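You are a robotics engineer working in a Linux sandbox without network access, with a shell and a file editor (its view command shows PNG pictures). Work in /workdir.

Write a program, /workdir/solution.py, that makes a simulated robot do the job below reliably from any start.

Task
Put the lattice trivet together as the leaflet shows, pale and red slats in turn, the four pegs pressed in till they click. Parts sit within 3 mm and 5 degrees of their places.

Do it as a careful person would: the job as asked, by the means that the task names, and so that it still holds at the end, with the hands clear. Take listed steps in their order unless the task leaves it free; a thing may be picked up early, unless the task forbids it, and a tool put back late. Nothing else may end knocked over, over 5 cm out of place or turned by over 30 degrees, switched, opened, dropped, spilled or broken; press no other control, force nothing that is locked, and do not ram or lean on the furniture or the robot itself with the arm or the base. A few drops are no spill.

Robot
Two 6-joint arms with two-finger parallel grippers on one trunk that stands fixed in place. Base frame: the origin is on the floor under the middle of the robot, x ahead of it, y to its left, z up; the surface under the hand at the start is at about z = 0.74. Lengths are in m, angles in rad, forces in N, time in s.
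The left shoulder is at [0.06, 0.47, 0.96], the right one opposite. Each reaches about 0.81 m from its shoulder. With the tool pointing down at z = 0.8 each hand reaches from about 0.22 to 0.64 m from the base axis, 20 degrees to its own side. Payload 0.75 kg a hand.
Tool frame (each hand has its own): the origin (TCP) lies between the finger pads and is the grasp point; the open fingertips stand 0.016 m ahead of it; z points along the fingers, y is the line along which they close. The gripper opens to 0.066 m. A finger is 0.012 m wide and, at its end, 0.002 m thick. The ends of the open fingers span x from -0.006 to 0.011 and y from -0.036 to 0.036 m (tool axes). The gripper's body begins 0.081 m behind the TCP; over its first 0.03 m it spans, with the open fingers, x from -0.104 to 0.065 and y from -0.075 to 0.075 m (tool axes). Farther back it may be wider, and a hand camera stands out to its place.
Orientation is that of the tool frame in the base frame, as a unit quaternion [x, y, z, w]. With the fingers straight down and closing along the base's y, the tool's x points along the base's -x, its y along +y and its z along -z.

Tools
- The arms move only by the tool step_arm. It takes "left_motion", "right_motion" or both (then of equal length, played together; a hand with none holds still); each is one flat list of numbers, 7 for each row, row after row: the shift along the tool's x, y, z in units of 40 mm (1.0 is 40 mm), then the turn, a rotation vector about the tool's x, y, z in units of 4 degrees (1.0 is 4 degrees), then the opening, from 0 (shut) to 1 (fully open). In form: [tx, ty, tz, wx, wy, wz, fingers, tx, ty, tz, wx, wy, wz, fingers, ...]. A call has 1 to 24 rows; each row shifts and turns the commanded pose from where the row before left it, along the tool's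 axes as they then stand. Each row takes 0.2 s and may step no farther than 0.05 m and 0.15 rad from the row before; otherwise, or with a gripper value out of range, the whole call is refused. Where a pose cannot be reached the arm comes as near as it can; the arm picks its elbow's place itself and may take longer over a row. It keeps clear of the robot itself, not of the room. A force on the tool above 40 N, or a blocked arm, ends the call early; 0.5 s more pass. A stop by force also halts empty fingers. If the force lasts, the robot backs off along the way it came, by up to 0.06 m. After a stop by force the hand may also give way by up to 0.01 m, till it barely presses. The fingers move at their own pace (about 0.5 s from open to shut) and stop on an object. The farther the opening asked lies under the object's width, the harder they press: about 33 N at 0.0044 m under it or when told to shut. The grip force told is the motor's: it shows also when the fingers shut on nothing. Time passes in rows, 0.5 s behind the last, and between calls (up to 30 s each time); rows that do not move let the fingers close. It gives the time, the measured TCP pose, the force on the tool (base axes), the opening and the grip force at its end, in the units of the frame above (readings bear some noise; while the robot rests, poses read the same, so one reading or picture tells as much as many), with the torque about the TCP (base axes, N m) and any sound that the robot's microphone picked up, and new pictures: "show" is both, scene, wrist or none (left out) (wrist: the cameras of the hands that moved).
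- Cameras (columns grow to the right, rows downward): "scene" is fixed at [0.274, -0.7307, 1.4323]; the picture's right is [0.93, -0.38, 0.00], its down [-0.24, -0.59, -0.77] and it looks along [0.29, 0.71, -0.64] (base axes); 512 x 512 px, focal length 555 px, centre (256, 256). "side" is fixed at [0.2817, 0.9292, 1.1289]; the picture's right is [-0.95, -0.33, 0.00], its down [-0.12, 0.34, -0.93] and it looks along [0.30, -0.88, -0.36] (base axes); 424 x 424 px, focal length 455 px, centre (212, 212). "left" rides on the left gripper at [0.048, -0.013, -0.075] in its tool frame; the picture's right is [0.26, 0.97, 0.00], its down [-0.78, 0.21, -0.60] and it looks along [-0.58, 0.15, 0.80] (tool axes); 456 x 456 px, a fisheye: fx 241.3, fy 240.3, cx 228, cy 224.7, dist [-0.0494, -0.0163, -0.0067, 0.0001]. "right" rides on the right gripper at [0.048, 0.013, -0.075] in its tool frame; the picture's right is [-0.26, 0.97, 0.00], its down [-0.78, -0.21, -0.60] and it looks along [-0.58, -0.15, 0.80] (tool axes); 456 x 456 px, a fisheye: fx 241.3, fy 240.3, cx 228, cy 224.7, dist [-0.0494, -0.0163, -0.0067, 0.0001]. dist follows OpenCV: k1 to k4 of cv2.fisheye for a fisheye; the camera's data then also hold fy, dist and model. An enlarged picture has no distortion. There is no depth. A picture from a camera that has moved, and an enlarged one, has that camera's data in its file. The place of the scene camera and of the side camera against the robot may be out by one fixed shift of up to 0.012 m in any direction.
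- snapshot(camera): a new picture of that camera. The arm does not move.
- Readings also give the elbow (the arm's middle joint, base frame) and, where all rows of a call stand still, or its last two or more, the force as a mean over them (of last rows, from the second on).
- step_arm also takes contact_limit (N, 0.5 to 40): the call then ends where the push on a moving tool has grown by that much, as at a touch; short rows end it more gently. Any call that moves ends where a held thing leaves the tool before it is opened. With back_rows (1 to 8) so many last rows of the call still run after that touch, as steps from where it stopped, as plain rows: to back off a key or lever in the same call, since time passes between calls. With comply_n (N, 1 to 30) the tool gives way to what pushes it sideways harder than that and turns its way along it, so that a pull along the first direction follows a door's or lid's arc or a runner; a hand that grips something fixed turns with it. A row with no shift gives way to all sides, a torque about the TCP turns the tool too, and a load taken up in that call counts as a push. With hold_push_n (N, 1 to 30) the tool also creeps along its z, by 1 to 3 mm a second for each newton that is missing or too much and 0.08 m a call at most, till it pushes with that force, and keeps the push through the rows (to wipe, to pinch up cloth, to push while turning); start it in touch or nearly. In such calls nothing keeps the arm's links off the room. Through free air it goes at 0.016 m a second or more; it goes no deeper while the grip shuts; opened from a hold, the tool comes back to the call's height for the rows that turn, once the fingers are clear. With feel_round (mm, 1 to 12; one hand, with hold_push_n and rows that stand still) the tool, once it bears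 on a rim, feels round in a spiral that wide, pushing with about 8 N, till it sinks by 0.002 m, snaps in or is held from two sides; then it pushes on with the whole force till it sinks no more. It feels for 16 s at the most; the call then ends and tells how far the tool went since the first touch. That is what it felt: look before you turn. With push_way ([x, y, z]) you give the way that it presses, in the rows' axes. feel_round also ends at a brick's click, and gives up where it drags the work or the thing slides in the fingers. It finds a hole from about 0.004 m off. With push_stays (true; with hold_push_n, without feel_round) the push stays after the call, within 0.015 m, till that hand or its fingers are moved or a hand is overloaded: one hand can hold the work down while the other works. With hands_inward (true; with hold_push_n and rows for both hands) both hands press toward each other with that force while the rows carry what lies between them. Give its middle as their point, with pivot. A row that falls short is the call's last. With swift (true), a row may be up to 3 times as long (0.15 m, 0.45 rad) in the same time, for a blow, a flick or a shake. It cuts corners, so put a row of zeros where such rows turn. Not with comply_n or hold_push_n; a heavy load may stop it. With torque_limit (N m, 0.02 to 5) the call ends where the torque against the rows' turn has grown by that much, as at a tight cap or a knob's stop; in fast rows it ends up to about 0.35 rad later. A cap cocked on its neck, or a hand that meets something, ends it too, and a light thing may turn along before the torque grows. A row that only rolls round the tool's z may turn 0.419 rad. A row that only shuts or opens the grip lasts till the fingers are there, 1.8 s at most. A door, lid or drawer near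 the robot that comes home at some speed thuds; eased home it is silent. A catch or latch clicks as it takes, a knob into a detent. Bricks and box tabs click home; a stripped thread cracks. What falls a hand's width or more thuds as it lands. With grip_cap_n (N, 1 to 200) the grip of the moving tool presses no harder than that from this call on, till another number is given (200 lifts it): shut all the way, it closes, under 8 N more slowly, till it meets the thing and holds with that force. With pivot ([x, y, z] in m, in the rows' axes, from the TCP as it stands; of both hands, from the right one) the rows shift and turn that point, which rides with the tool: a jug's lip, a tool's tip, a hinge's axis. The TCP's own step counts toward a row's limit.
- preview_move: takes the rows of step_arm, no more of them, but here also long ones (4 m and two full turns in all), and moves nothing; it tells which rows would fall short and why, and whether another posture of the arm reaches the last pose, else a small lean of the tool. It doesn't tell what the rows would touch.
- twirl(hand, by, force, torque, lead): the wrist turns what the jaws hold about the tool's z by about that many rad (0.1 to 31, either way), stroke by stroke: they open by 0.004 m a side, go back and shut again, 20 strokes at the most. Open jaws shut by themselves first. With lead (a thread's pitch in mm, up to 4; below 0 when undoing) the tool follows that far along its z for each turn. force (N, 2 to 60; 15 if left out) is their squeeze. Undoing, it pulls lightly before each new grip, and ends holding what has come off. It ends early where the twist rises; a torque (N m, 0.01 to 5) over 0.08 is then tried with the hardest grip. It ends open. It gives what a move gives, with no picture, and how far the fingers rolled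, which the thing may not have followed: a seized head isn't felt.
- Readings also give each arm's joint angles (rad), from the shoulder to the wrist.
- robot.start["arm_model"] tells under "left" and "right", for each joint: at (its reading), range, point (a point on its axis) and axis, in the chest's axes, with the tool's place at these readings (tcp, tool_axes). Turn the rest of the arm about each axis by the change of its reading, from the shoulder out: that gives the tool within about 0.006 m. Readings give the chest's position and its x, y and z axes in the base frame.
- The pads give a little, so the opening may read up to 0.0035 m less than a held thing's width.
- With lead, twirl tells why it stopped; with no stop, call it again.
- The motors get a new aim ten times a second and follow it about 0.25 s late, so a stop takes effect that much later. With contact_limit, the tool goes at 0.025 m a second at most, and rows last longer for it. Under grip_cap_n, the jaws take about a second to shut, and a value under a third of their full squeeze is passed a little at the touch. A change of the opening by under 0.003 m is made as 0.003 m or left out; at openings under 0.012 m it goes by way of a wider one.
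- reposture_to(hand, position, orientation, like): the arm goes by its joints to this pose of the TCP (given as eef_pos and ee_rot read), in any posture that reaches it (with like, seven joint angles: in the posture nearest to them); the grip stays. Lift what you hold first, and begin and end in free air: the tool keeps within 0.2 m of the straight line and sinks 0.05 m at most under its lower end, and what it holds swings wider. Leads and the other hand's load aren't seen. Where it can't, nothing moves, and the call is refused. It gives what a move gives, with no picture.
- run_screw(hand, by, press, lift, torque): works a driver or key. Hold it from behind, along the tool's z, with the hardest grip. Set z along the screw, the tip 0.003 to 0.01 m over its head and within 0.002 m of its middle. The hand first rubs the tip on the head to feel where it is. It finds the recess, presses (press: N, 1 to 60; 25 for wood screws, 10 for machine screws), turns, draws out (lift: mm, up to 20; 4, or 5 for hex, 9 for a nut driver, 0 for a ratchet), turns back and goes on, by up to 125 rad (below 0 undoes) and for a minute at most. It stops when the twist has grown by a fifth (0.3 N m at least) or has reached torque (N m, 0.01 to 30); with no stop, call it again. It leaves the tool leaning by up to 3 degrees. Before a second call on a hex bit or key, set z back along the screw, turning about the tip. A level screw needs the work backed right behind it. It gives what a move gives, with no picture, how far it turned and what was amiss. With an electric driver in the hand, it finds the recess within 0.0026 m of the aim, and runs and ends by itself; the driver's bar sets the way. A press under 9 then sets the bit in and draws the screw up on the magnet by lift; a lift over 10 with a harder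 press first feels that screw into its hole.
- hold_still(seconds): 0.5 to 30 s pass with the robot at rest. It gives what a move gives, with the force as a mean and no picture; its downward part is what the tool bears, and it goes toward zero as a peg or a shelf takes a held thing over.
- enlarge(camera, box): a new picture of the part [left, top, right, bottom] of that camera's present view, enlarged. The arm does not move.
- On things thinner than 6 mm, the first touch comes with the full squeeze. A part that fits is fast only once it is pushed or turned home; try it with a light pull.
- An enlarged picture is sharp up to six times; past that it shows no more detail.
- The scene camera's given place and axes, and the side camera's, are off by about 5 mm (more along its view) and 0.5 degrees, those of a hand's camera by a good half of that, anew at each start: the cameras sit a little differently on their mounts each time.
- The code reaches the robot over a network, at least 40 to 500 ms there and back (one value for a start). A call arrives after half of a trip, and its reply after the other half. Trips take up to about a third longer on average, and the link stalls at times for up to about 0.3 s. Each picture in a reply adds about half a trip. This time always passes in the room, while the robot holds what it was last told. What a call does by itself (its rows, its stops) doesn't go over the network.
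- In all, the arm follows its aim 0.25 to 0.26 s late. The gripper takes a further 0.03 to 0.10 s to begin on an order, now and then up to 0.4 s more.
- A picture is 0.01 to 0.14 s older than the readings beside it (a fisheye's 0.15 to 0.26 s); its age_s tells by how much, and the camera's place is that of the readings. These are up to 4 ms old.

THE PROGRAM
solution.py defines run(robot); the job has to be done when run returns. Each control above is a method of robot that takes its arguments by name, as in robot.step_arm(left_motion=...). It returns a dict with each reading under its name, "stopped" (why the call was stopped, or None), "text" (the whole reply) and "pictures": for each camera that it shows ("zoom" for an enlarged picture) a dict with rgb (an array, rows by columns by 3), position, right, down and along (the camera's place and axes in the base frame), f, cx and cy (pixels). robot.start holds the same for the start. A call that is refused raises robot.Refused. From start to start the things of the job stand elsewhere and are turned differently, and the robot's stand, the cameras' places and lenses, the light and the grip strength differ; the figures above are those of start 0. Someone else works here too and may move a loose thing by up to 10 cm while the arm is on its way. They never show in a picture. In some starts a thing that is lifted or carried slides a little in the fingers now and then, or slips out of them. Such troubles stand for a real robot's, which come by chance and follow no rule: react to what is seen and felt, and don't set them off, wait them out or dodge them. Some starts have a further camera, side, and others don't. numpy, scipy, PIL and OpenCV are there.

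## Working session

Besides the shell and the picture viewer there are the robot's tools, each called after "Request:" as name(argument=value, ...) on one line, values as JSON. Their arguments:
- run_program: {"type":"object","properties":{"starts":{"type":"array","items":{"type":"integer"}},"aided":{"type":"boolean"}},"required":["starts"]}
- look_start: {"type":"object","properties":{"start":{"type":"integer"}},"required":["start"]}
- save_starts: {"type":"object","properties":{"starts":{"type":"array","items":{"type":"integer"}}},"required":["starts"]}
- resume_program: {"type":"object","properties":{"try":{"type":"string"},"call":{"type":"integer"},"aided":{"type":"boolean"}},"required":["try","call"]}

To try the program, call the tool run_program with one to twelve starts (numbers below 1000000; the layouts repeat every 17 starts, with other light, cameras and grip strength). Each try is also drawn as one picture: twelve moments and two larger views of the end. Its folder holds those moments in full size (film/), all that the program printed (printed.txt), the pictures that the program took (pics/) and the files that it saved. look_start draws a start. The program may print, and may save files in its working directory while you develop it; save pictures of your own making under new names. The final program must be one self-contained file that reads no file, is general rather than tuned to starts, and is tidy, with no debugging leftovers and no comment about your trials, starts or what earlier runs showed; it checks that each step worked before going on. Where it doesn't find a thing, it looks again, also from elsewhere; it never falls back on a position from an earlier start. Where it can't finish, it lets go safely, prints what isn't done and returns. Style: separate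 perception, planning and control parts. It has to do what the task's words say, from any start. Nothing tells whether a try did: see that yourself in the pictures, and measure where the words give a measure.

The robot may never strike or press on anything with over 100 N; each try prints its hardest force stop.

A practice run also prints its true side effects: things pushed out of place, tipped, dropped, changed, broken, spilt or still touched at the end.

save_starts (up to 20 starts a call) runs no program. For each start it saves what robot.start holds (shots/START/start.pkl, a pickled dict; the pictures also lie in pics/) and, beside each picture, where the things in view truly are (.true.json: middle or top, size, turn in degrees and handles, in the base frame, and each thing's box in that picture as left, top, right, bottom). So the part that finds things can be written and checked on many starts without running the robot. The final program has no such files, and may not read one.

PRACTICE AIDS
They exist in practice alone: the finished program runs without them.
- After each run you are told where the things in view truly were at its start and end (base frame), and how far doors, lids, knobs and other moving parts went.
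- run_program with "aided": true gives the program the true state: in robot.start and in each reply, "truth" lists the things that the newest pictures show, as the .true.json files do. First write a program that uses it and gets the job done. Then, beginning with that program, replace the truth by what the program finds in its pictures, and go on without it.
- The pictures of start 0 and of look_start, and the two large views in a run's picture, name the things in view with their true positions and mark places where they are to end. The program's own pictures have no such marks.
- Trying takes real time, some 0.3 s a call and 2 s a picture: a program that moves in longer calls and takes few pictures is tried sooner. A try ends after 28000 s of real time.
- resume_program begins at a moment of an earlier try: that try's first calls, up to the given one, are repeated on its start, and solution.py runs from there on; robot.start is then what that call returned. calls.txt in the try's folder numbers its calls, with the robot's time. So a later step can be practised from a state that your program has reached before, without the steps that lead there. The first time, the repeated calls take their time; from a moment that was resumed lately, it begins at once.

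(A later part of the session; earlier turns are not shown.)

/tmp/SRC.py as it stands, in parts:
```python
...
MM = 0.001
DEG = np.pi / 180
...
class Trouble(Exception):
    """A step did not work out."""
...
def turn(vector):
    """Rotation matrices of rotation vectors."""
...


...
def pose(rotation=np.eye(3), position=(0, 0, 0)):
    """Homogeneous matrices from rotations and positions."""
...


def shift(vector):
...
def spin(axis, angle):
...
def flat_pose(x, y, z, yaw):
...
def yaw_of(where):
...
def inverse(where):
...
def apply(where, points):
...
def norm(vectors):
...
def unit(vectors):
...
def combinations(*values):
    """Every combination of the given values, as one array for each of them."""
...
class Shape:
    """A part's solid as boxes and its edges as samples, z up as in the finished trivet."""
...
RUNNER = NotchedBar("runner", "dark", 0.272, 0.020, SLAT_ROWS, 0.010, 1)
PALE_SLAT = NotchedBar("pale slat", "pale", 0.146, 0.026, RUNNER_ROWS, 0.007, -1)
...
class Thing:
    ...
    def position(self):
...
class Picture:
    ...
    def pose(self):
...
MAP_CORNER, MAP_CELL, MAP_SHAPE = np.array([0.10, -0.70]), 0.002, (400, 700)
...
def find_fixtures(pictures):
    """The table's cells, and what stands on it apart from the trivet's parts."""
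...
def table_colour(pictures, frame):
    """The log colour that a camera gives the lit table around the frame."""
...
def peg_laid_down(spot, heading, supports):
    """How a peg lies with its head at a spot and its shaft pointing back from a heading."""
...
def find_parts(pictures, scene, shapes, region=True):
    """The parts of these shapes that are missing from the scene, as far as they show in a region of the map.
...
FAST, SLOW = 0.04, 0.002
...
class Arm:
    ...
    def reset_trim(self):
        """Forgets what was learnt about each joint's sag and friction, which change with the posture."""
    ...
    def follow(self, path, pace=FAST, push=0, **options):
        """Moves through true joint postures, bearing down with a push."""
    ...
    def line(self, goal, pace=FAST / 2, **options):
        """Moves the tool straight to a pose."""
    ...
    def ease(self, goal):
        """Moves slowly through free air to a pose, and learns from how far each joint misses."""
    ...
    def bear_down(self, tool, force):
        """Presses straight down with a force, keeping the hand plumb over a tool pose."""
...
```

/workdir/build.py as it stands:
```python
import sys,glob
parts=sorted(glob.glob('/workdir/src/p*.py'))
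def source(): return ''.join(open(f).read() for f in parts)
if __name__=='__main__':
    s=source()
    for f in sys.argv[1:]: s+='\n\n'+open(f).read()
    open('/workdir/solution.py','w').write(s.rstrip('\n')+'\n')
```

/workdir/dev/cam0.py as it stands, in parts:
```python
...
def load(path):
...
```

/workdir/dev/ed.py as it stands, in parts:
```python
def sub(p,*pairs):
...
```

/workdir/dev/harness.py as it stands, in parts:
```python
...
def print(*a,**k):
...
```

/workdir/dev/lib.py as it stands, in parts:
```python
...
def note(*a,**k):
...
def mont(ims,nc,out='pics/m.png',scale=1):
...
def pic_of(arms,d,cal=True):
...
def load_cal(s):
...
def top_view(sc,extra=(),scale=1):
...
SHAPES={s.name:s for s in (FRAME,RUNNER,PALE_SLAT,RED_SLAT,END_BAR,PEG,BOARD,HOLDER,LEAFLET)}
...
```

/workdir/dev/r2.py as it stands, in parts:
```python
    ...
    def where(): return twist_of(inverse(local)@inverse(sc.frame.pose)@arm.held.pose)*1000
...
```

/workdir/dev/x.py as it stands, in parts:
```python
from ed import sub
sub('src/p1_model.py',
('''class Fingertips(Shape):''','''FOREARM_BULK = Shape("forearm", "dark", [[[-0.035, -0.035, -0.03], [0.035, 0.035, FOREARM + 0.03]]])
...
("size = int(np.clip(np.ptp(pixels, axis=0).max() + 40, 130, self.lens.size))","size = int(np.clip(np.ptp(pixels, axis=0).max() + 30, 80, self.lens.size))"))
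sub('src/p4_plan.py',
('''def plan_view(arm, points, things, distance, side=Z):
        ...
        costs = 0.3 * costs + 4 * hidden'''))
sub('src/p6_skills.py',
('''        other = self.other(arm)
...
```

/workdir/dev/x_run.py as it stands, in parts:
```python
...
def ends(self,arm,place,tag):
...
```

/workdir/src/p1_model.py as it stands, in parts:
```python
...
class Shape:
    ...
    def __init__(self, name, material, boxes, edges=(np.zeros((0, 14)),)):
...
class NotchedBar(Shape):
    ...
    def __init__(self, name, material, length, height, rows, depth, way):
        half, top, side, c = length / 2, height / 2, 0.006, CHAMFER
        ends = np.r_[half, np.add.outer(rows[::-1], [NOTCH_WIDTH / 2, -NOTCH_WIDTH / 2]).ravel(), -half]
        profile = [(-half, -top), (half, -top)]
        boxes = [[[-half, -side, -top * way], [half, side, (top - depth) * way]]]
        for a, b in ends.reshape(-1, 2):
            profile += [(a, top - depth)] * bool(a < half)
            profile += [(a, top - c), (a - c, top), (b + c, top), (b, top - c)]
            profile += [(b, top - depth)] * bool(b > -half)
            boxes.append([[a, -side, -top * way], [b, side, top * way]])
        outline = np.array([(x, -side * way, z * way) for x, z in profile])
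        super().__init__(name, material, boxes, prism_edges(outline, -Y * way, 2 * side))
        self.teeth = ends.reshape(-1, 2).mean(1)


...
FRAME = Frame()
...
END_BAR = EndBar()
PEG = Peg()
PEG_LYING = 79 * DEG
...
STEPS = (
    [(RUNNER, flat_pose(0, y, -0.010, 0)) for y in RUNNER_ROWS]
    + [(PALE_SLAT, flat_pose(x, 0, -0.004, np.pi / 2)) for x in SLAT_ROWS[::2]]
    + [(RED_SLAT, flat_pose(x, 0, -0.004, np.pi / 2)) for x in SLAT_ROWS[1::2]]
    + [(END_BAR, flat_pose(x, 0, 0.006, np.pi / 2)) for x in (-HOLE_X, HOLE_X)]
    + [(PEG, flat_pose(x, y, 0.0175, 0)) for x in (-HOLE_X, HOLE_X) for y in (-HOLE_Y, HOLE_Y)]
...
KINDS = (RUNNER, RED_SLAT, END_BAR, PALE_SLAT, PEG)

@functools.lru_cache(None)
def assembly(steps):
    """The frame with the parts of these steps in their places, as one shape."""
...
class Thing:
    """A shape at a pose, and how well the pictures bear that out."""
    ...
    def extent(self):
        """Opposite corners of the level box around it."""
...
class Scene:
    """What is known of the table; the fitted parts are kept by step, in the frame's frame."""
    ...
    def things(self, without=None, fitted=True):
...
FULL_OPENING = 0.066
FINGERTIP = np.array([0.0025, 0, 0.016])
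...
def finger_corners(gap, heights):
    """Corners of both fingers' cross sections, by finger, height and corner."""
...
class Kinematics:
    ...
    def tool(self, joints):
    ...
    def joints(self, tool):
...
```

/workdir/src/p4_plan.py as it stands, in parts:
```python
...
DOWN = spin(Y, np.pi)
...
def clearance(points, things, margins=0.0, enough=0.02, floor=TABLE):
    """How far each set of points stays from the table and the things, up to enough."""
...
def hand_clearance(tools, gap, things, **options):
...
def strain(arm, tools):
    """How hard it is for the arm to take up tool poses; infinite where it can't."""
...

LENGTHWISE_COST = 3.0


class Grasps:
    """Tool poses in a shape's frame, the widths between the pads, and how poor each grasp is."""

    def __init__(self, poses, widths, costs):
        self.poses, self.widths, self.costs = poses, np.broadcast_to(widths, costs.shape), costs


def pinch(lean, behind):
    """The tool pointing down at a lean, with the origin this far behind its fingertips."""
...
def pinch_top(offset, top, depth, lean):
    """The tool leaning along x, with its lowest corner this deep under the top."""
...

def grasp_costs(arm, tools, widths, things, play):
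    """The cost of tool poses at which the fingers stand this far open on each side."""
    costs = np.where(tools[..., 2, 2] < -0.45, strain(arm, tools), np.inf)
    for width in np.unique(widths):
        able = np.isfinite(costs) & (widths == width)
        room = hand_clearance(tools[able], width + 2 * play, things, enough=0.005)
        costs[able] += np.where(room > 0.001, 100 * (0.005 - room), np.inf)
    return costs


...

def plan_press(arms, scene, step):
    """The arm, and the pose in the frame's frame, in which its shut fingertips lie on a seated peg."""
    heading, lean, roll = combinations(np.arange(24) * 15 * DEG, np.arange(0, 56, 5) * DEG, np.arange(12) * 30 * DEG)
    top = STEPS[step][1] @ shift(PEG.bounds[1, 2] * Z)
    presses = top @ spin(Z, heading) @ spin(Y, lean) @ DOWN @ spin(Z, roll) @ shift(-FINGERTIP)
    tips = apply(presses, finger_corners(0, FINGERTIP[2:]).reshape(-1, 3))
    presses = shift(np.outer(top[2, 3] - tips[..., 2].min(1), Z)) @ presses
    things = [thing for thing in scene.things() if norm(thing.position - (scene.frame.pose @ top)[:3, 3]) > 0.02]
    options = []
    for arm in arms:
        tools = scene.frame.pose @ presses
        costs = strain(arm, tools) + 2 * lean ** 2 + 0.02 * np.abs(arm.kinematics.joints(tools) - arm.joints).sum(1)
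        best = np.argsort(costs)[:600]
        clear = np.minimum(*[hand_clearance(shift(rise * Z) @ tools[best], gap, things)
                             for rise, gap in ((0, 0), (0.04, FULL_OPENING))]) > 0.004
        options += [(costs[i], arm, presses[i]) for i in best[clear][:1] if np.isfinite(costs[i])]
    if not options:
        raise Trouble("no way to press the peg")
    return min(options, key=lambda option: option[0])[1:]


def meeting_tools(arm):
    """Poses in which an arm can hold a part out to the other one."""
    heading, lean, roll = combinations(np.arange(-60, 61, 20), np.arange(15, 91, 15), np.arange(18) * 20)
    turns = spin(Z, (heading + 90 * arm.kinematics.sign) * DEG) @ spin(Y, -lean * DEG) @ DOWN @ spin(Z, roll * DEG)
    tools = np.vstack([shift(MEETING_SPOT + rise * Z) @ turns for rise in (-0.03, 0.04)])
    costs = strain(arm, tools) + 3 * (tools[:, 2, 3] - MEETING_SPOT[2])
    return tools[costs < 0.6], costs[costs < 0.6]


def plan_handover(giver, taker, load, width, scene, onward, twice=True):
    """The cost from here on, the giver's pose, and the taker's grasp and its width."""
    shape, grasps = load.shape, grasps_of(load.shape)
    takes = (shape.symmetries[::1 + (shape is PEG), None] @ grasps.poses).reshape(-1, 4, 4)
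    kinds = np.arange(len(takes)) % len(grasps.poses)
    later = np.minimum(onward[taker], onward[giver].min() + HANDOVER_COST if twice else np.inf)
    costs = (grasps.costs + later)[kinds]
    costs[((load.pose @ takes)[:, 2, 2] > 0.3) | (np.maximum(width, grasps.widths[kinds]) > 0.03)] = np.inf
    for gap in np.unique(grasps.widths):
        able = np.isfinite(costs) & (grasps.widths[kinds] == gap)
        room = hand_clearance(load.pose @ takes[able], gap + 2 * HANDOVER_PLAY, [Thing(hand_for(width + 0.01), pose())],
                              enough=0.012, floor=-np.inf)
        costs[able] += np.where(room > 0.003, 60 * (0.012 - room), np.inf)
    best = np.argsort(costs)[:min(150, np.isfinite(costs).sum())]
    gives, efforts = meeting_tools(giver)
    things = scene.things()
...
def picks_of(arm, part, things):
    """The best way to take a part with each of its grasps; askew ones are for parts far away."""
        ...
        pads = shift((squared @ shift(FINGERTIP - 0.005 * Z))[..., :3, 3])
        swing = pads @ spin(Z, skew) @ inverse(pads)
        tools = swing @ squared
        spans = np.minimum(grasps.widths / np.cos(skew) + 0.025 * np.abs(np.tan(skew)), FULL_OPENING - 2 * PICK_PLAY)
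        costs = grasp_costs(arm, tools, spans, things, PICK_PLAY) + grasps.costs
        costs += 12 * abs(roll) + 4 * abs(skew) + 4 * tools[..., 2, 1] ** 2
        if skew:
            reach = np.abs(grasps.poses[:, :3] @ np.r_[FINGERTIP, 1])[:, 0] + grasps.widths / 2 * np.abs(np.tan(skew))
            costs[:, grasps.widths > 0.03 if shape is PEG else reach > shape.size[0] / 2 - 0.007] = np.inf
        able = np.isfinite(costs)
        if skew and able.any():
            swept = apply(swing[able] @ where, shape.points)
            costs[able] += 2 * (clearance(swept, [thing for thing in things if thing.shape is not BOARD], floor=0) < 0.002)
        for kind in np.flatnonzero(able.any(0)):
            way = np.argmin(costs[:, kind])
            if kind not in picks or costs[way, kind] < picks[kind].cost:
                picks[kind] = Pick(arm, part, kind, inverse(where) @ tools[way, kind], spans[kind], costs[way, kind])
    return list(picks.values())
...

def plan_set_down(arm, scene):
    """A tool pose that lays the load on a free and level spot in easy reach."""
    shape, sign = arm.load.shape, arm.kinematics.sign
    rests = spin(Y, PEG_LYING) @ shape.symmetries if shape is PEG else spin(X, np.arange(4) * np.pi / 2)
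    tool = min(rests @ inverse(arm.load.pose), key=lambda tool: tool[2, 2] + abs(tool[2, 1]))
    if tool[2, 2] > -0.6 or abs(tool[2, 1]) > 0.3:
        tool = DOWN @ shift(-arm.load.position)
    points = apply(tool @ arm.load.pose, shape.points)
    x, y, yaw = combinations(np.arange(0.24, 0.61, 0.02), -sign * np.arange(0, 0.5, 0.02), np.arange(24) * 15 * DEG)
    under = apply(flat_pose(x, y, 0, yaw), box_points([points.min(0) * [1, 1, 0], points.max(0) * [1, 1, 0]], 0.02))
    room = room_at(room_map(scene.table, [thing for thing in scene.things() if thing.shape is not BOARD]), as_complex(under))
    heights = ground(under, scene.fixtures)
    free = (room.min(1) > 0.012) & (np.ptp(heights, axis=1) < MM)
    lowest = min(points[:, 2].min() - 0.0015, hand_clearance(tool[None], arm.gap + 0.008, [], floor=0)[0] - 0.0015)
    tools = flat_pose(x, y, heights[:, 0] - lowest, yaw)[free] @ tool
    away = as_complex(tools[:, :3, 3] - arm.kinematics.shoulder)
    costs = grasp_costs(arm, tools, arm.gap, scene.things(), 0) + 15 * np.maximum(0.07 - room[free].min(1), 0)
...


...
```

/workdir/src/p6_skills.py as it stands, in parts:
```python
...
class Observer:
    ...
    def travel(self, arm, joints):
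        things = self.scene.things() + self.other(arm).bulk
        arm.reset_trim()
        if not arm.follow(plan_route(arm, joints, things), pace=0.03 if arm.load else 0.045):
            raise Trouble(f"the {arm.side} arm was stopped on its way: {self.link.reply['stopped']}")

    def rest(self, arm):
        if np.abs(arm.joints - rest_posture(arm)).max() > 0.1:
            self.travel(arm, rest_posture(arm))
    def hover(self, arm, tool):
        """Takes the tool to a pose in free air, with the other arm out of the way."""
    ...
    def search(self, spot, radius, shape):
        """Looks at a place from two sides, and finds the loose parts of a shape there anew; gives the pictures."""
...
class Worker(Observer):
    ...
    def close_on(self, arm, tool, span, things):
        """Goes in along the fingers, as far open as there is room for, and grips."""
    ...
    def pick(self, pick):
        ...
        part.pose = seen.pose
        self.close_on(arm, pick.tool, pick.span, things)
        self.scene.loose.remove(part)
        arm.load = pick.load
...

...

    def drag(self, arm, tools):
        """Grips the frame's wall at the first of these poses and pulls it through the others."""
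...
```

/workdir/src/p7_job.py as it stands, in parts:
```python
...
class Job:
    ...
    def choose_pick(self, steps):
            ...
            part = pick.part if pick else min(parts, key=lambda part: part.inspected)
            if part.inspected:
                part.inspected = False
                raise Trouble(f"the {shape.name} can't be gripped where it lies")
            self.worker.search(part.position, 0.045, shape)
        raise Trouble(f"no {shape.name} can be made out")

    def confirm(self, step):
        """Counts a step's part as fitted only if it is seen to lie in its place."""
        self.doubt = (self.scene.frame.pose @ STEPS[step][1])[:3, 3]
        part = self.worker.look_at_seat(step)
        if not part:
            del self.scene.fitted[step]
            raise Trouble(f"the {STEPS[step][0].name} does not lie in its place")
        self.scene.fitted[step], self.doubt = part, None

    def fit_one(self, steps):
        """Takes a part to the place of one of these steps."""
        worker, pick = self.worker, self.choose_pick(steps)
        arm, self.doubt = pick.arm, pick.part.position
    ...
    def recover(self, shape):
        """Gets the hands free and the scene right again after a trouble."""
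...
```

View /workdir/pics/m.png

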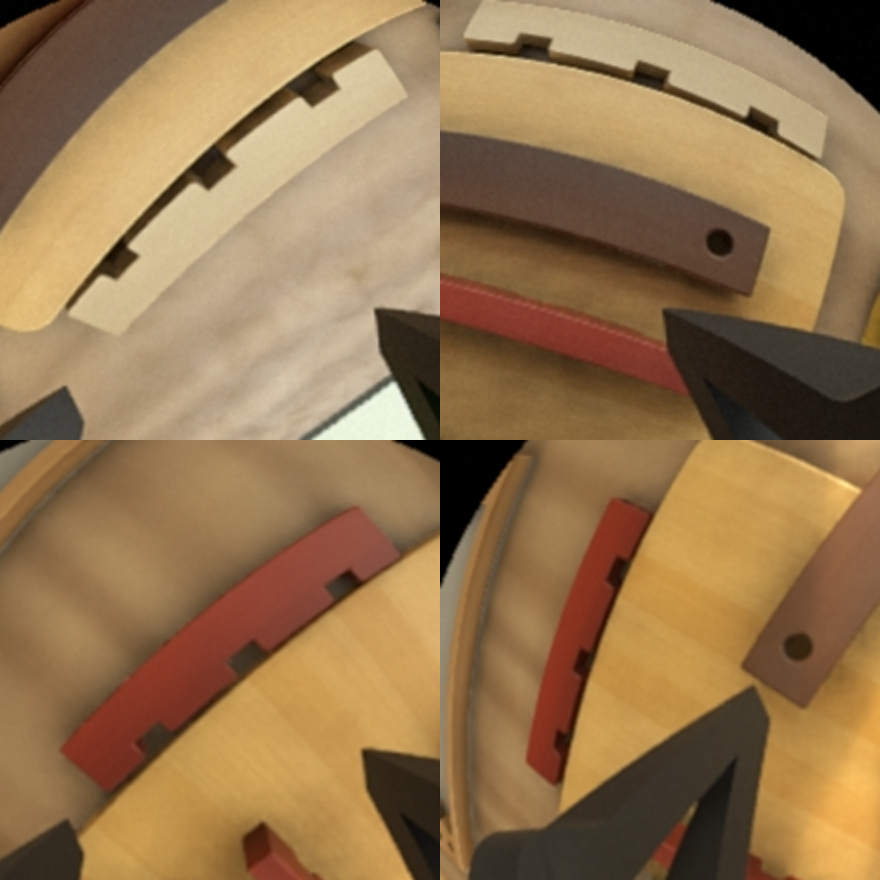

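```bash
cd /workdir/dev; cat > e3.py <<'EOF'
from ed import sub
sub('src/p1_model.py',
('''        self.teeth = ends.reshape(-1, 2).mean(1)
''','''        self.teeth, self.tooth_width = ends.reshape(-1, 2).mean(1), ends[2] - ends[3]
        self.way, self.notch_floor = way, top - depth
'''))
sub('src/p4_plan.py',
('''LENGTHWISE_COST = 3.0
''','''LENGTHWISE_COST, LENGTHWISE_WIDTH = 3.0, 0.029
'''),
(('@functools.lru_cache(None)\ndef grasps_of','def grasp_costs'),'''def peg_grasps():
    """Across the head or the shaft; or from end to end where it lies."""
    lean, behind, on_shaft = combinations(np.arange(-180, 180, 6) * DEG, np.array([3, 5, 7]) * MM, (0, 1))
    poses = flat_pose(0, 0, -0.020 * on_shaft, 0) @ pinch(lean, behind)
    sound = (on_shaft == 0) | (np.abs(lean) > 55 * DEG)
    across = poses[sound], np.where(on_shaft, 0.008, 0.018)[sound], (150 * (0.007 - behind) + 0.3 * on_shaft)[sound]
    way, lean = combinations((-1, 1), np.arange(-54, 55, 12) * DEG)
    poses = shift(-0.013 * Z) @ spin(Y, -PEG_LYING) @ spin(Z, way * np.pi / 2) @ pinch(lean, 0 * lean)
    return [across, (poses, PEG.size[2], LENGTHWISE_COST)]


def bar_grasps(shape):
    """Across a bar from any of its faces."""
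    face, lean, offset = combinations(np.arange(2 if shape is END_BAR else 4), np.arange(-48, 49, 6) * DEG, shape.teeth)
    height, width = shape.size[2 - face % 2], shape.size[1 + face % 2]
    poses = spin(X, face * np.pi / 2) @ pinch_top(offset, height / 2, np.minimum(height - 0.0025, 0.013), lean)
    return [(poses, width, 1.2 * lean ** 2 + 5 * (offset / shape.size[0]) ** 2)]


def tooth_grasps(shape):
    """With the fingertips in two notches of a bar that lies on its side."""
    tooth, lean, flip = combinations(shape.teeth[1:-1], np.arange(0, 43, 6) * DEG, (0, np.pi))
    poses = pinch_top(0, 0.006, 0.009, lean) @ shift(FINGERTIP) @ spin(Z, flip) @ shift(-FINGERTIP)
    fingers = apply(poses, finger_corners(0, np.linspace(0.016, 0, 9)).reshape(-1, 3))
    inmost = np.where(fingers[..., 2] < 0.007, fingers[..., 0], np.inf).min(1)
    lying = pose(np.c_[shape.way * Z, shape.way * X, Y], np.outer(tooth, X))
    poses = lying @ shift(np.outer(shape.notch_floor + MM - inmost, X)) @ poses
    return [(poses, shape.tooth_width, LENGTHWISE_COST + 1.2 * lean ** 2 + 5 * np.abs(tooth))]


@functools.lru_cache(None)
def grasps_of(shape):
    if shape is PEG:
        return Grasps(peg_grasps())
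    return Grasps(bar_grasps(shape) + ([] if shape is END_BAR else tooth_grasps(shape)))


'''),
('''    def __init__(self, poses, widths, costs):
        self.poses, self.widths, self.costs = poses, np.broadcast_to(widths, costs.shape), costs
''','''    def __init__(self, families):
        self.poses = np.vstack([family[0] for family in families])
        self.widths, self.costs = [np.hstack([np.broadcast_to(family[i], len(family[0])) for family in families])
                                   for i in (1, 2)]
'''),
('''(np.maximum(width, grasps.widths[kinds]) > 0.03)]''','''(np.maximum(width, grasps.widths[kinds]) > LENGTHWISE_WIDTH)]'''),
('''            costs[:, grasps.widths > 0.03 if shape is PEG else reach > shape.size[0] / 2 - 0.007] = np.inf
''','''            costs[:, (grasps.widths > LENGTHWISE_WIDTH) | (reach > shape.size[0] / 2 - 0.007) & (shape is not PEG)] = np.inf
'''),
(('def plan_press(','def meeting_tools'),'''def plan_touch(arms, spots, things):
    """The arm, and its poses in which the shut fingertips lie on these spots in turn; or None."""
    heading, lean, roll = combinations(np.arange(24) * 15 * DEG, np.arange(0, 56, 5) * DEG, np.arange(12) * 30 * DEG)
    touches = spin(Z, heading) @ spin(Y, lean) @ DOWN @ spin(Z, roll) @ shift(-FINGERTIP)
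    tips = apply(touches, finger_corners(0, FINGERTIP[2:]).reshape(-1, 3))
    tools = shift(spots[:, None] - np.outer(tips[..., 2].min(1), Z)) @ touches
    options = []
    for arm in arms:
        costs = strain(arm, tools).max(0) + 2 * lean ** 2 + 0.02 * np.abs(arm.kinematics.joints(tools[0]) - arm.joints).sum(1)
        best = np.argsort(costs)[:600]
        clear = np.minimum(*[hand_clearance(shift(rise * Z) @ tools[:, best], gap, things).min(0)
                             for rise, gap in ((0, 0), (0.04, FULL_OPENING))]) > 0.004
        options += [(costs[i], arm, tools[:, i]) for i in best[clear][:1] if np.isfinite(costs[i])]
    return min(options, key=lambda option: option[0])[1:] if options else None


def plan_press(arms, scene, step):
    """The arm, and the pose in the frame's frame, in which its shut fingertips lie on a seated peg."""
    top = apply(scene.frame.pose @ STEPS[step][1], np.array([PEG.bounds[1, 2] * Z]))
    touch = plan_touch(arms, top, [thing for thing in scene.things() if norm(thing.position - top[0]) > 0.02])
    if not touch:
        raise Trouble("no way to press the peg")
    return touch[0], inverse(scene.frame.pose) @ touch[1][0]


'''),
('''def plan_set_down(arm, scene):''','''def plan_slide(arms, scene, part):
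    """An arm and its poses that press on a part and slide it towards where it can be gripped; or None."""
    things, (bottom, top) = scene.things(without=part), part.extent[:, 2]
    obstacles = [thing for thing in things if thing.extent[1, 2] > bottom + 0.004]
    slides = np.arange(9)[:, None] * 0.01 * (turn(np.outer(yaw_of(part.pose) + np.arange(24) * 15 * DEG, Z)) @ X)[:, None]
    room = clearance(part.points + slides[..., None, :], obstacles, enough=0.025, floor=0)
    free = np.logical_and.accumulate(room > min(room[0, 0], 0.004) - 5e-4, 1) & (np.arange(9) > 1)
    slides, room = slides[free], room[free]
    away = np.min([norm(part.position + slides - arm.kinematics.shoulder) for arm in arms], 0)
    plans = []
    for slide in slides[np.argsort(10 * np.maximum(away, 0.55) - 80 * room + 4 * norm(slides))[:12]]:
        picks = [pick.cost for arm in arms for pick in picks_of(arm, Thing(part.shape, shift(slide) @ part.pose), things)]
        plans.append((min(picks, default=20) + 0.1 * len(plans), slide))
    for (_, slide), share in itertools.product(sorted(plans, key=lambda plan: plan[0])[:4], (0.15, -0.15, 0.4, -0.4)):
        spot = np.r_[apply(part.pose, np.array([share * part.shape.size[0] * X]))[0, :2], top]
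        touch = plan_touch(arms, spot + np.outer(np.linspace(0, 1, 4), slide + 0.004 * unit(slide)), things)
        if touch:
            return touch
    return None


def plan_set_down(arm, scene):'''))
sub('src/p6_skills.py',
('''        self.close_on(arm, pick.tool, pick.span, things)
''','''        self.close_on(arm, pick.tool, pick.span, things + [part])
'''),
('''    def drag(self, arm, tools):''','''    def slide(self, arm, tools):
        """Presses on a loose part with the shut fingertips at the first of these poses, and takes it through the others."""
        self.hover(arm, shift(0.045 * Z) @ tools[0])
        arm.opening = 0.0
        arm.line(shift(0.02 * Z) @ tools[0], still=3)
        arm.ease(shift(0.005 * Z) @ tools[0])
        for _ in range(2):
            arm.bear_down(tools[0], 6)
            note('slide', (arm.tool - tools[0])[:3, 3] * 1000, arm.force)
        arm.follow(arm.kinematics.joints(shift((arm.tool - tools[0])[2, 3] * Z) @ tools[1:]), SLOW, push=6)
        note('slid', (arm.tool - tools[-1])[:3, 3] * 1000, arm.force)
        self.lift_off(arm, tools[-1])

    def lift_off(self, arm, tool):
        """Raises the shut fingertips from a pose, and opens them."""
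        arm.reset_trim()
        arm.line(shift(0.03 * Z) @ tool)
        arm.opening = 1.0
        arm.line(shift(0.055 * Z) @ tool, still=2)

    def drag(self, arm, tools):'''),
('''        arm.reset_trim()
        arm.line(shift(0.03 * Z) @ tool)
        arm.opening = 1.0
        arm.line(shift(0.055 * Z) @ tool, still=2)
        return clicked, proud
''','''        self.lift_off(arm, tool)
        return clicked, proud
'''))
sub('src/p7_job.py',
('''            if part.inspected:
                part.inspected = False
                raise Trouble(f"the {shape.name} can't be gripped where it lies")
            self.worker.search(part.position, 0.045, shape)
        raise Trouble(f"no {shape.name} can be made out")
''','''            if part.inspected:
                self.dislodge(part)
            else:
                self.worker.search(part.position, 0.045, shape)
        raise Trouble(f"no {shape.name} is found that can be gripped")

    def dislodge(self, part):
        """Slides a part that can't be gripped where it lies, and finds it again."""
        part.inspected, slide = False, plan_slide(self.arms, self.scene, part)
        if not slide:
            raise Trouble(f"the {part.shape.name} can't be gripped where it lies")
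        arm, tools = slide
        note('SLIDE', part.shape.name, arm.side, part.position * 1000, (tools[-1] - tools[0])[:3, 3] * 1000)
        self.doubt = part.position + (tools[-1] - tools[0])[:3, 3] / 2
        self.worker.slide(arm, tools)
        self.scene.loose.remove(part)
        self.recover(part.shape)
'''))
EOF
python3 e3.py; cat > t5.py <<'EOF'
from lib import *
for s in (0,7):
    D,arms,places=load_cal(s); A=list(arms.values())
    P=[pic_of(arms,d) for d in D['log']]
    sc=Scene(); sc.frame=Thing(FRAME,places[0] if np.ndim(places)==3 or isinstance(places,list) else places)
    for k,a in arms.items(): a.table_colour=table_colour([p for p in P if p.arm is a][:9],sc.frame)
    sc.table,sc.fixtures=find_fixtures(P)
    sc.loose,h=find_parts(P,sc,KINDS)
    pickle.dump([(t.shape.name,t.shape.boxes,t.pose) for t in sc.fixtures+sc.loose],open(f'/tmp/sc{s}.pkl','wb'))
    for a in A: a.link.reply=pickle.load(open(f'/workdir/shots/{s}/start.pkl','rb'))
    for p in sc.loose:
        t=time.time(); ks=[k for a in A for k in picks_of(a,p,sc.things(without=p))]
        c=min([k.cost for k in ks],default=np.inf)
        if c>2.5:
            print(s,p.shape.name,(p.position*1000).round(),round(yaw_of(p.pose)/DEG),'cost',round(c,1),[ (round(k.width,3),round(k.cost,1)) for k in sorted(ks,key=lambda k:k.cost)[:3]],round(time.time()-t,1))
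        if not ks:
            t=time.time(); r=plan_slide(A,sc,p)
            print('   slide',r and (r[0].side,(r[1][-1]-r[1][0])[:3,3]*1000,np.arccos(-r[1][0][2,2])/DEG,r[1][0][:3,3]),round(time.time()-t,1))
            if r:
                q=Thing(p.shape,shift((r[1][-1]-r[1][0])[:3,3]*.85)@p.pose); ks=[k for a in A for k in picks_of(a,q,sc.things(without=p))]
                print('   then',[ (round(k.width,3),round(k.cost,1),round(np.arccos(-k.tool[2,2])/DEG)) for k in sorted(ks,key=lambda k:k.cost)[:3]])
EOF
python3 t5.py
```

```text
Traceback (most recent call last):
  File "/workdir/dev/t5.py", line 6, in <module>
    for k,a in arms.items(): a.table_colour=table_colour([p for p in P if p.arm is a][:9],sc.frame)
                                            ~~~~~~~~~~~~^^^^^^^^^^^^^^^^^^^^^^^^^^^^^^^^^^^^^^^^^^^
  File "/tmp/SRC.py", line 1136, in table_colour
    ring = apply(frame.pose, box_points([[-0.17, -0.11, -0.025], [0.17, 0.11, -0.025]], 0.01))
  File "/tmp/SRC.py", line 78, in apply
    return points @ np.swapaxes(where[..., :3, :3], -1, -2) + where[..., None, :3, 3]
                                ~~~~~^^^^^^^^^^^^^
KeyError: (Ellipsis, slice(None, 3, None), slice(None, 3, None))
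```

```bash
cd /workdir/dev; sed -i 's/sc.frame=Thing(FRAME,places\[0\] if.*$/sc.frame=Thing(FRAME,places[0])/' t5.py; python3 t5.py
```

```text
0 end bar [ 656. -289.  755.] 93 cost 4.8 [(np.float64(0.028), np.float64(4.8)), (np.float64(0.028), np.float64(5.0)), (np.float64(0.028), np.float64(5.0))] 0.1
7 red slat [ 577. -253.  745.] -179 cost inf [] 0.1
   slide ('right', array([-64.47,  36.32,   0.  ]), np.float64(nan), array([ 0.56, -0.25,  0.77])) 1.9
   then [(np.float64(0.026), np.float64(0.4), 2), (np.float64(0.026), np.float64(0.4), 6), (np.float64(0.026), np.float64(0.4), 6)]
7 peg [736. 301. 746.] -135 cost inf [] 0.1
   slide ('left', array([11.08, 42.58,  0.  ]), np.float64(34.999999999999986), array([0.73, 0.3 , 0.77])) 2.4
   then []/workdir/dev/t5.py:18: RuntimeWarning: invalid value encountered in arccos
  print('   slide',r and (r[0].side,(r[1][-1]-r[1][0])[:3,3]*1000,np.arccos(-r[1][0][2,2])/DEG,r[1][0][:3,3]),round(time.time()-t,1))
```

```bash
cd /workdir/dev; cat > t6.py <<'EOF'
from lib import *
def sc_of(s):
    sc=Scene(); sc.fixtures=[]
    for n,b,w in pickle.load(open(f'/tmp/sc{s}.pkl','rb')):
        t=Thing(SHAPES.get(n) or Shape(n,'cloth',b),w)
        (sc.loose if t.shape in KINDS else sc.fixtures).append(t)
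    sc.table=np.ones(MAP_SHAPE,bool); return sc
if __name__=='__main__':
  ims=[]
  for s in (0,7):
    sc=sc_of(s); D,arms,places=load_cal(s); A=list(arms.values())
    for t in sc.fixtures+sc.loose: print(s,t.shape.name[:5],(t.position*1000).round(),round(yaw_of(t.pose)/DEG),round(np.arccos(t.pose[2,2].clip(-1,1))/DEG),end='; ')
    print(); ims.append(top_view(sc))
  mont(ims,2)
EOF
python3 t6.py
```

```text
0 board [ 545. -293.  740.] 2 0; 0 board [549. 300. 740.] 0 0; 0 peg h [548. 397. 750.] 0 0; 0 leafl [722.   3. 740.] 0 27; 0 cloth [  0.   0. 740.] 0 0; 0 cloth [  0.   0. 740.] 0 0; 0 runne [534. 203. 760.] 0 1; 0 runne [534. 292. 761.] 0 1; 0 runne [522. 258. 760.] -2 1; 0 red s [ 612. -306.  762.] 91 2; 0 red s [ 549. -294.  762.] 92 0; 0 end b [ 656. -289.  755.] 93 4; 0 end b [548. 342. 755.] 0 0; 0 pale  [ 503. -296.  763.] 92 1; 0 pale  [ 411. -299.  763.] 92 1; 0 peg [518. 397. 783.] 6 3; 0 peg [403. 431. 748.] -41 82; 0 peg [662. 438. 743.] -171 173; 0 peg [724. 421. 744.] -143 77; 
7 board [ 535. -390.  740.] 2 0; 7 board [552. 198. 740.] 1 0; 7 peg h [552. 297. 750.] 0 0; 7 leafl [726. -94. 740.] -4 27; 7 cloth [  0.   0. 740.] 0 0; 7 cloth [  0.   0. 740.] 0 0; 7 runne [537. 190. 761.] 0 0; 7 runne [537. 147. 760.] 0 1; 7 runne [409.  72. 758.] 14 12; 7 red s [ 537. -390.  762.] 92 0; 7 red s [ 577. -253.  745.] -179 88; 7 end b [ 706. -354.  755.] 179 6; 7 end b [552. 240. 757.] 0 1; 7 pale  [ 491. -391.  763.] 92 1; 7 pale  [ 683. -437.  763.] 156 1; 7 pale  [ 382. -281.  763.] 8 4; 7 peg [592.  56. 750.] -25 78; 7 peg [483. 339. 750.] -100 80; 7 peg [736. 301. 746.] -135 81; 7 peg [545. 346. 749.] -139 78; 
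```

View /workdir/pics/m.png

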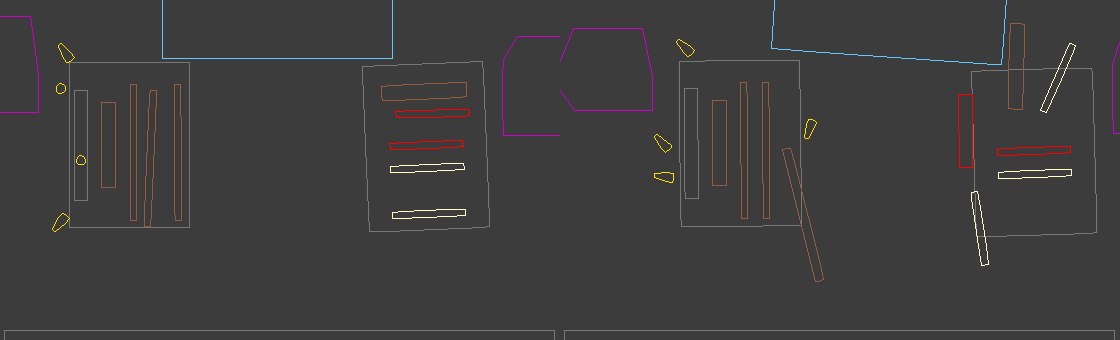

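```bash
cd /workdir/dev; cat > t7.py <<'EOF'
from t6 import *
sc=sc_of(7); D,arms,places=load_cal(7); A=list(arms.values())
p=[p for p in sc.loose if p.shape is PEG and p.position[0]>.7][0]; th=sc.things(without=p)
best=lambda q,th:round(min([k.cost for k in picks_of(A[0],q,th)],default=99),1)
print('no obstacles',best(p,[]), [ (t.shape.name[:4],best(p,[t])) for t in sc.fixtures])
for dx in (-.01,0,.01,.02):
    print(dx,[best(Thing(PEG,shift([dx,dy,0])@p.pose),th) for dy in np.arange(-4,9)*.02])
print('heading',[best(Thing(PEG,peg_laid_down(p.position,h*DEG,[])),th) for h in range(0,360,20)])
print('heading+y',[best(Thing(PEG,peg_laid_down(p.position+[0,.04,0],h*DEG,[])),th) for h in range(0,360,20)])
sc=sc_of(0); D,arms,places=load_cal(0); A=list(arms.values())
sc.loose=[p for p in sc.loose if p.shape not in (RUNNER,PALE_SLAT)]
for flip in (1,-1):
    p=Thing(PALE_SLAT,flat_pose(.729,-.318,.746,np.pi/2+2*DEG)@spin(X,flip*np.pi/2)); sc.loose.append(p); th=sc.things(without=p)
    print('z axis',p.pose[:3,2],[(round(k.width,3),round(k.cost,1),round(np.arccos(-k.tool[2,2])/DEG)) for k in sorted(picks_of(A[1],p,th),key=lambda k:k.cost)[:3]])
    r=plan_slide(A,sc,p)
    print('   slide',r and (r[0].side,(r[1][-1]-r[1][0])[:3,3]*1000,np.arccos(-r[1][0][2,2])/DEG,r[1][0][:3,3]))
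    for dx in (.005,.01,.015,.02,.03):
        q=Thing(p.shape,shift([dx,0,0])@p.pose); print('   ',dx,[(round(float(k.width),3),round(float(k.cost),1),round(np.arccos(-k.tool[2,2])/DEG)) for k in sorted(picks_of(A[1],q,th),key=lambda k:k.cost)[:3]])
    sc.loose.pop()
EOF
python3 t7.py
```

```text
no obstacles 3.7 [('boar', np.float64(3.7)), ('boar', np.float64(4.2)), ('peg ', np.float64(4.2)), ('leaf', np.float64(3.7)), ('clot', np.float64(3.7)), ('clot', np.float64(3.7))]
-0.01 [99, 99, 99, 99, np.float64(5.5), np.float64(5.0), np.float64(4.6), 99, 99, 99, 99, 99, 99]
0 [99, 99, 99, 99, 99, np.float64(5.8), 99, 99, 99, 99, 99, 99, 99]
0.01 [99, 99, 99, 99, 99, 99, 99, 99, 99, 99, 99, 99, 99]
0.02 [99, 99, 99, 99, 99, 99, 99, 99, 99, 99, 99, 99, 99]
heading [np.float64(2.0), np.float64(2.7), np.float64(4.0), 99, 99, 99, 99, np.float64(3.1), 99, 99, 99, 99, np.float64(5.5), np.float64(5.1), 99, 99, np.float64(2.1), np.float64(1.3)]
heading+y [np.float64(1.8), np.float64(3.9), np.float64(2.4), 99, np.float64(5.1), np.float64(5.6), 99, 99, np.float64(4.8), np.float64(2.0), np.float64(3.7), np.float64(5.1), 99, 99, 99, 99, np.float64(3.6), np.float64(3.2)]
z axis [1.   0.03 0.  ] []
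   slide ('right', array([ 24.87, -23.19,   0.  ]), np.float64(45.0), array([ 0.72, -0.3 ,  0.77]))
    0.005 [(0.032, 4.8, 36), (0.032, 6.0, 30), (0.032, 6.4, 34)]
    0.01 [(0.032, 4.4, 36), (0.032, 4.5, 42), (0.032, 4.6, 42)]
    0.015 [(0.032, 4.5, 42), (0.032, 4.6, 36), (0.032, 4.7, 36)]
    0.02 [(0.032, 4.6, 42), (0.032, 4.8, 36), (0.032, 4.9, 42)]
    0.03 [(0.032, 4.9, 42), (0.032, 5.3, 36), (0.032, 5.5, 42)]
z axis [-1.   -0.03  0.  ] []
   slide ('right', array([ 24.87, -23.19,   0.  ]), np.float64(45.0), array([ 0.72, -0.3 ,  0.77]))
    0.005 []
    0.01 []
    0.015 []
    0.02 []
    0.03 []
```

```bash
cd /workdir/dev; cat > t7.py <<'EOF'
from t6 import *
sc=sc_of(7); D,arms,places=load_cal(7); A=list(arms.values()); arm=A[0]
p=[p for p in sc.loose if p.shape is PEG and p.position[0]>.7][0]; th=sc.fixtures
G=grasps_of(PEG)
for d in ([0,0,0],[.01,.06,0]):
  where=shift(d)@peg_laid_down(p.position,yaw_of(p.pose),[])
  for skew in np.array([0,-14,-28,-40,-52,14,28])*DEG:
    squared = where @ PEG.symmetries[:, None] @ G.poses
    pads = shift((squared @ shift(FINGERTIP - 0.005 * Z))[..., :3, 3]); tools=pads @ spin(Z, skew) @ inverse(pads)@squared
    spans = np.minimum(G.widths / np.cos(skew) + 0.025 * np.abs(np.tan(skew)), .06)
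    c=np.where(tools[...,2,2]<-.45,strain(arm,tools),np.inf); i,j=np.nonzero(np.isfinite(c)); 
    if skew: i,j=i[G.widths[j]<.03],j[G.widths[j]<.03]
    R=np.array([[hand_clearance(tools[a,b][None],spans[b]+.006,[t],floor=0)[0] for t in th[1:3]]+[hand_clearance(tools[a,b][None],spans[b]+.006,[])[0]] for a,b in zip(i,j)]).reshape(-1,3)
    o=np.argsort(-R.min(1))[:3]
    print(d,round(skew/DEG),len(i),[(R[k].__mul__(1000).round(1).tolist(),round(float(c[i[k],j[k]]),1),round(np.arccos(-tools[i[k],j[k],2,2])/DEG),round(np.arcsin(tools[i[k],j[k],2,1])/DEG),round(G.widths[j[k]]*1000)) for k in o])
EOF
python3 t7.py
```

```text
[0, 0, 0] 0 158 [([1.0, 2.4, 1.8], 1.1, 50, -3, 37), ([0.9, 7.7, 3.3], 1.8, 45, 0, 37), ([1.4, 1.2, 0.7], 1.0, 53, -5, 37)]
[0, 0, 0] -14 117 [([-4.1, 6.5, -3.2], 1.8, 34, -29, 18), ([-4.4, -1.0, -3.5], 1.1, 37, -29, 18), ([-4.8, 6.8, -3.2], 1.4, 34, 29, 18)]
[0, 0, 0] -28 121 [([-1.3, -0.3, -1.3], 1.6, 34, 15, 18), ([0.7, -1.3, -1.3], 2.0, 34, -15, 18), ([-2.8, -2.7, 3.9], 1.7, 43, 0, 18)]
[0, 0, 0] -40 130 [([5.3, 4.8, -2.6], 1.8, 34, -15, 18), ([7.6, -4.3, 4.0], 1.8, 37, 0, 18), ([5.5, 3.1, -4.3], 1.9, 34, -15, 18)]
[0, 0, 0] -52 123 [([3.5, -4.3, 3.8], 1.2, 37, 0, 18), ([12.2, 6.4, -4.8], 2.2, 34, -15, 18), ([11.6, -0.9, -5.1], 0.9, 39, -15, 18)]
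[0, 0, 0] 14 127 [([-3.5, 3.2, -5.3], 0.8, 44, -44, 8), ([-5.3, 3.1, -5.3], 0.7, 44, 44, 8), ([-2.1, 6.6, -5.4], 1.0, 44, -44, 8)]
[0, 0, 0] 28 129 [([-5.5, -6.4, -8.2], 0.8, 44, 44, 8), ([-5.2, -3.5, -8.2], 0.8, 44, -44, 8), ([-4.8, -8.3, -8.2], 0.9, 44, -44, 8)]
[0.01, 0.06, 0] 0 145 [([20.0, 20.0, 1.8], 1.4, 50, -3, 37), ([20.0, 20.0, 0.7], 1.3, 53, -5, 37), ([20.0, 20.0, -1.0], 2.3, 31, -29, 18)]
[0.01, 0.06, 0] -14 115 [([20.0, 0.3, -0.3], 1.6, 39, -15, 18), ([20.0, 1.5, -1.8], 1.7, 39, -15, 18), ([11.3, -2.1, -0.5], 1.2, 45, -15, 18)]
[0.01, 0.06, 0] -28 140 [([20.0, 4.1, -1.3], 1.3, 34, 15, 18), ([20.0, 12.6, -1.3], 1.7, 34, -15, 18), ([20.0, 2.3, -1.5], 0.8, 39, -15, 18)]
[0.01, 0.06, 0] -40 130 [([13.7, 9.2, 4.2], 2.3, 31, 0, 18), ([10.8, 6.9, 4.0], 1.0, 37, 0, 18), ([16.0, 13.4, 4.0], 1.3, 37, 0, 18)]
[0.01, 0.06, 0] -52 136 [([12.0, 20.0, 4.1], 2.4, 31, 0, 18), ([10.3, 19.7, 3.8], 1.0, 37, 0, 18), ([8.6, 13.3, 3.6], 0.5, 43, 0, 18)]
[0.01, 0.06, 0] 14 138 [([20.0, 20.0, -2.4], 2.4, 30, 29, 18), ([20.0, 20.0, -2.8], 2.0, 31, 29, 18), ([20.0, 15.5, -2.8], 2.2, 31, -29, 18)]
[0.01, 0.06, 0] 28 136 [([20.0, 20.0, -8.2], 0.8, 44, -44, 8), ([20.0, 20.0, -8.2], 0.8, 44, 44, 8), ([20.0, 20.0, -8.2], 0.7, 44, 44, 8)]
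```

```bash
cd /workdir/dev; cat > t7.py <<'EOF'
from t6 import *
sc=sc_of(7); D,arms,places=load_cal(7); A=list(arms.values()); arm=A[0]
p=[p for p in sc.loose if p.shape is PEG and p.position[0]>.7][0]; th=sc.things(without=p)
best=lambda q,th:round(float(min([k.cost for k in picks_of(A[0],q,th)],default=99)),1)
for q in (Thing(PEG,shift([.01,.06,0])@p.pose),Thing(PEG,shift([.01,.06,0])@peg_laid_down(p.position,yaw_of(p.pose),[]))):
    print(q.pose.round(3)[:3].tolist(),best(q,[]),best(q,th),[ (t.shape.name[:4],best(q,[t])) for t in sc.fixtures])
EOF
python3 t7.py
```

```text
[[-0.107, 0.704, -0.703, 0.746], [-0.108, -0.711, -0.695, 0.361], [-0.988, 0.002, 0.152, 0.746]] 3.4 99.0 [('boar', 3.4), ('boar', 3.6), ('peg ', 4.0), ('leaf', 3.4), ('clot', 99.0), ('clot', 3.4)]
[[-0.134, 0.712, -0.689, 0.746], [-0.136, -0.702, -0.699, 0.361], [-0.982, 0.0, 0.191, 0.75]] 3.3 99.0 [('boar', 3.3), ('boar', 3.5), ('peg ', 3.8), ('leaf', 3.3), ('clot', 99.0), ('clot', 3.3)]
```

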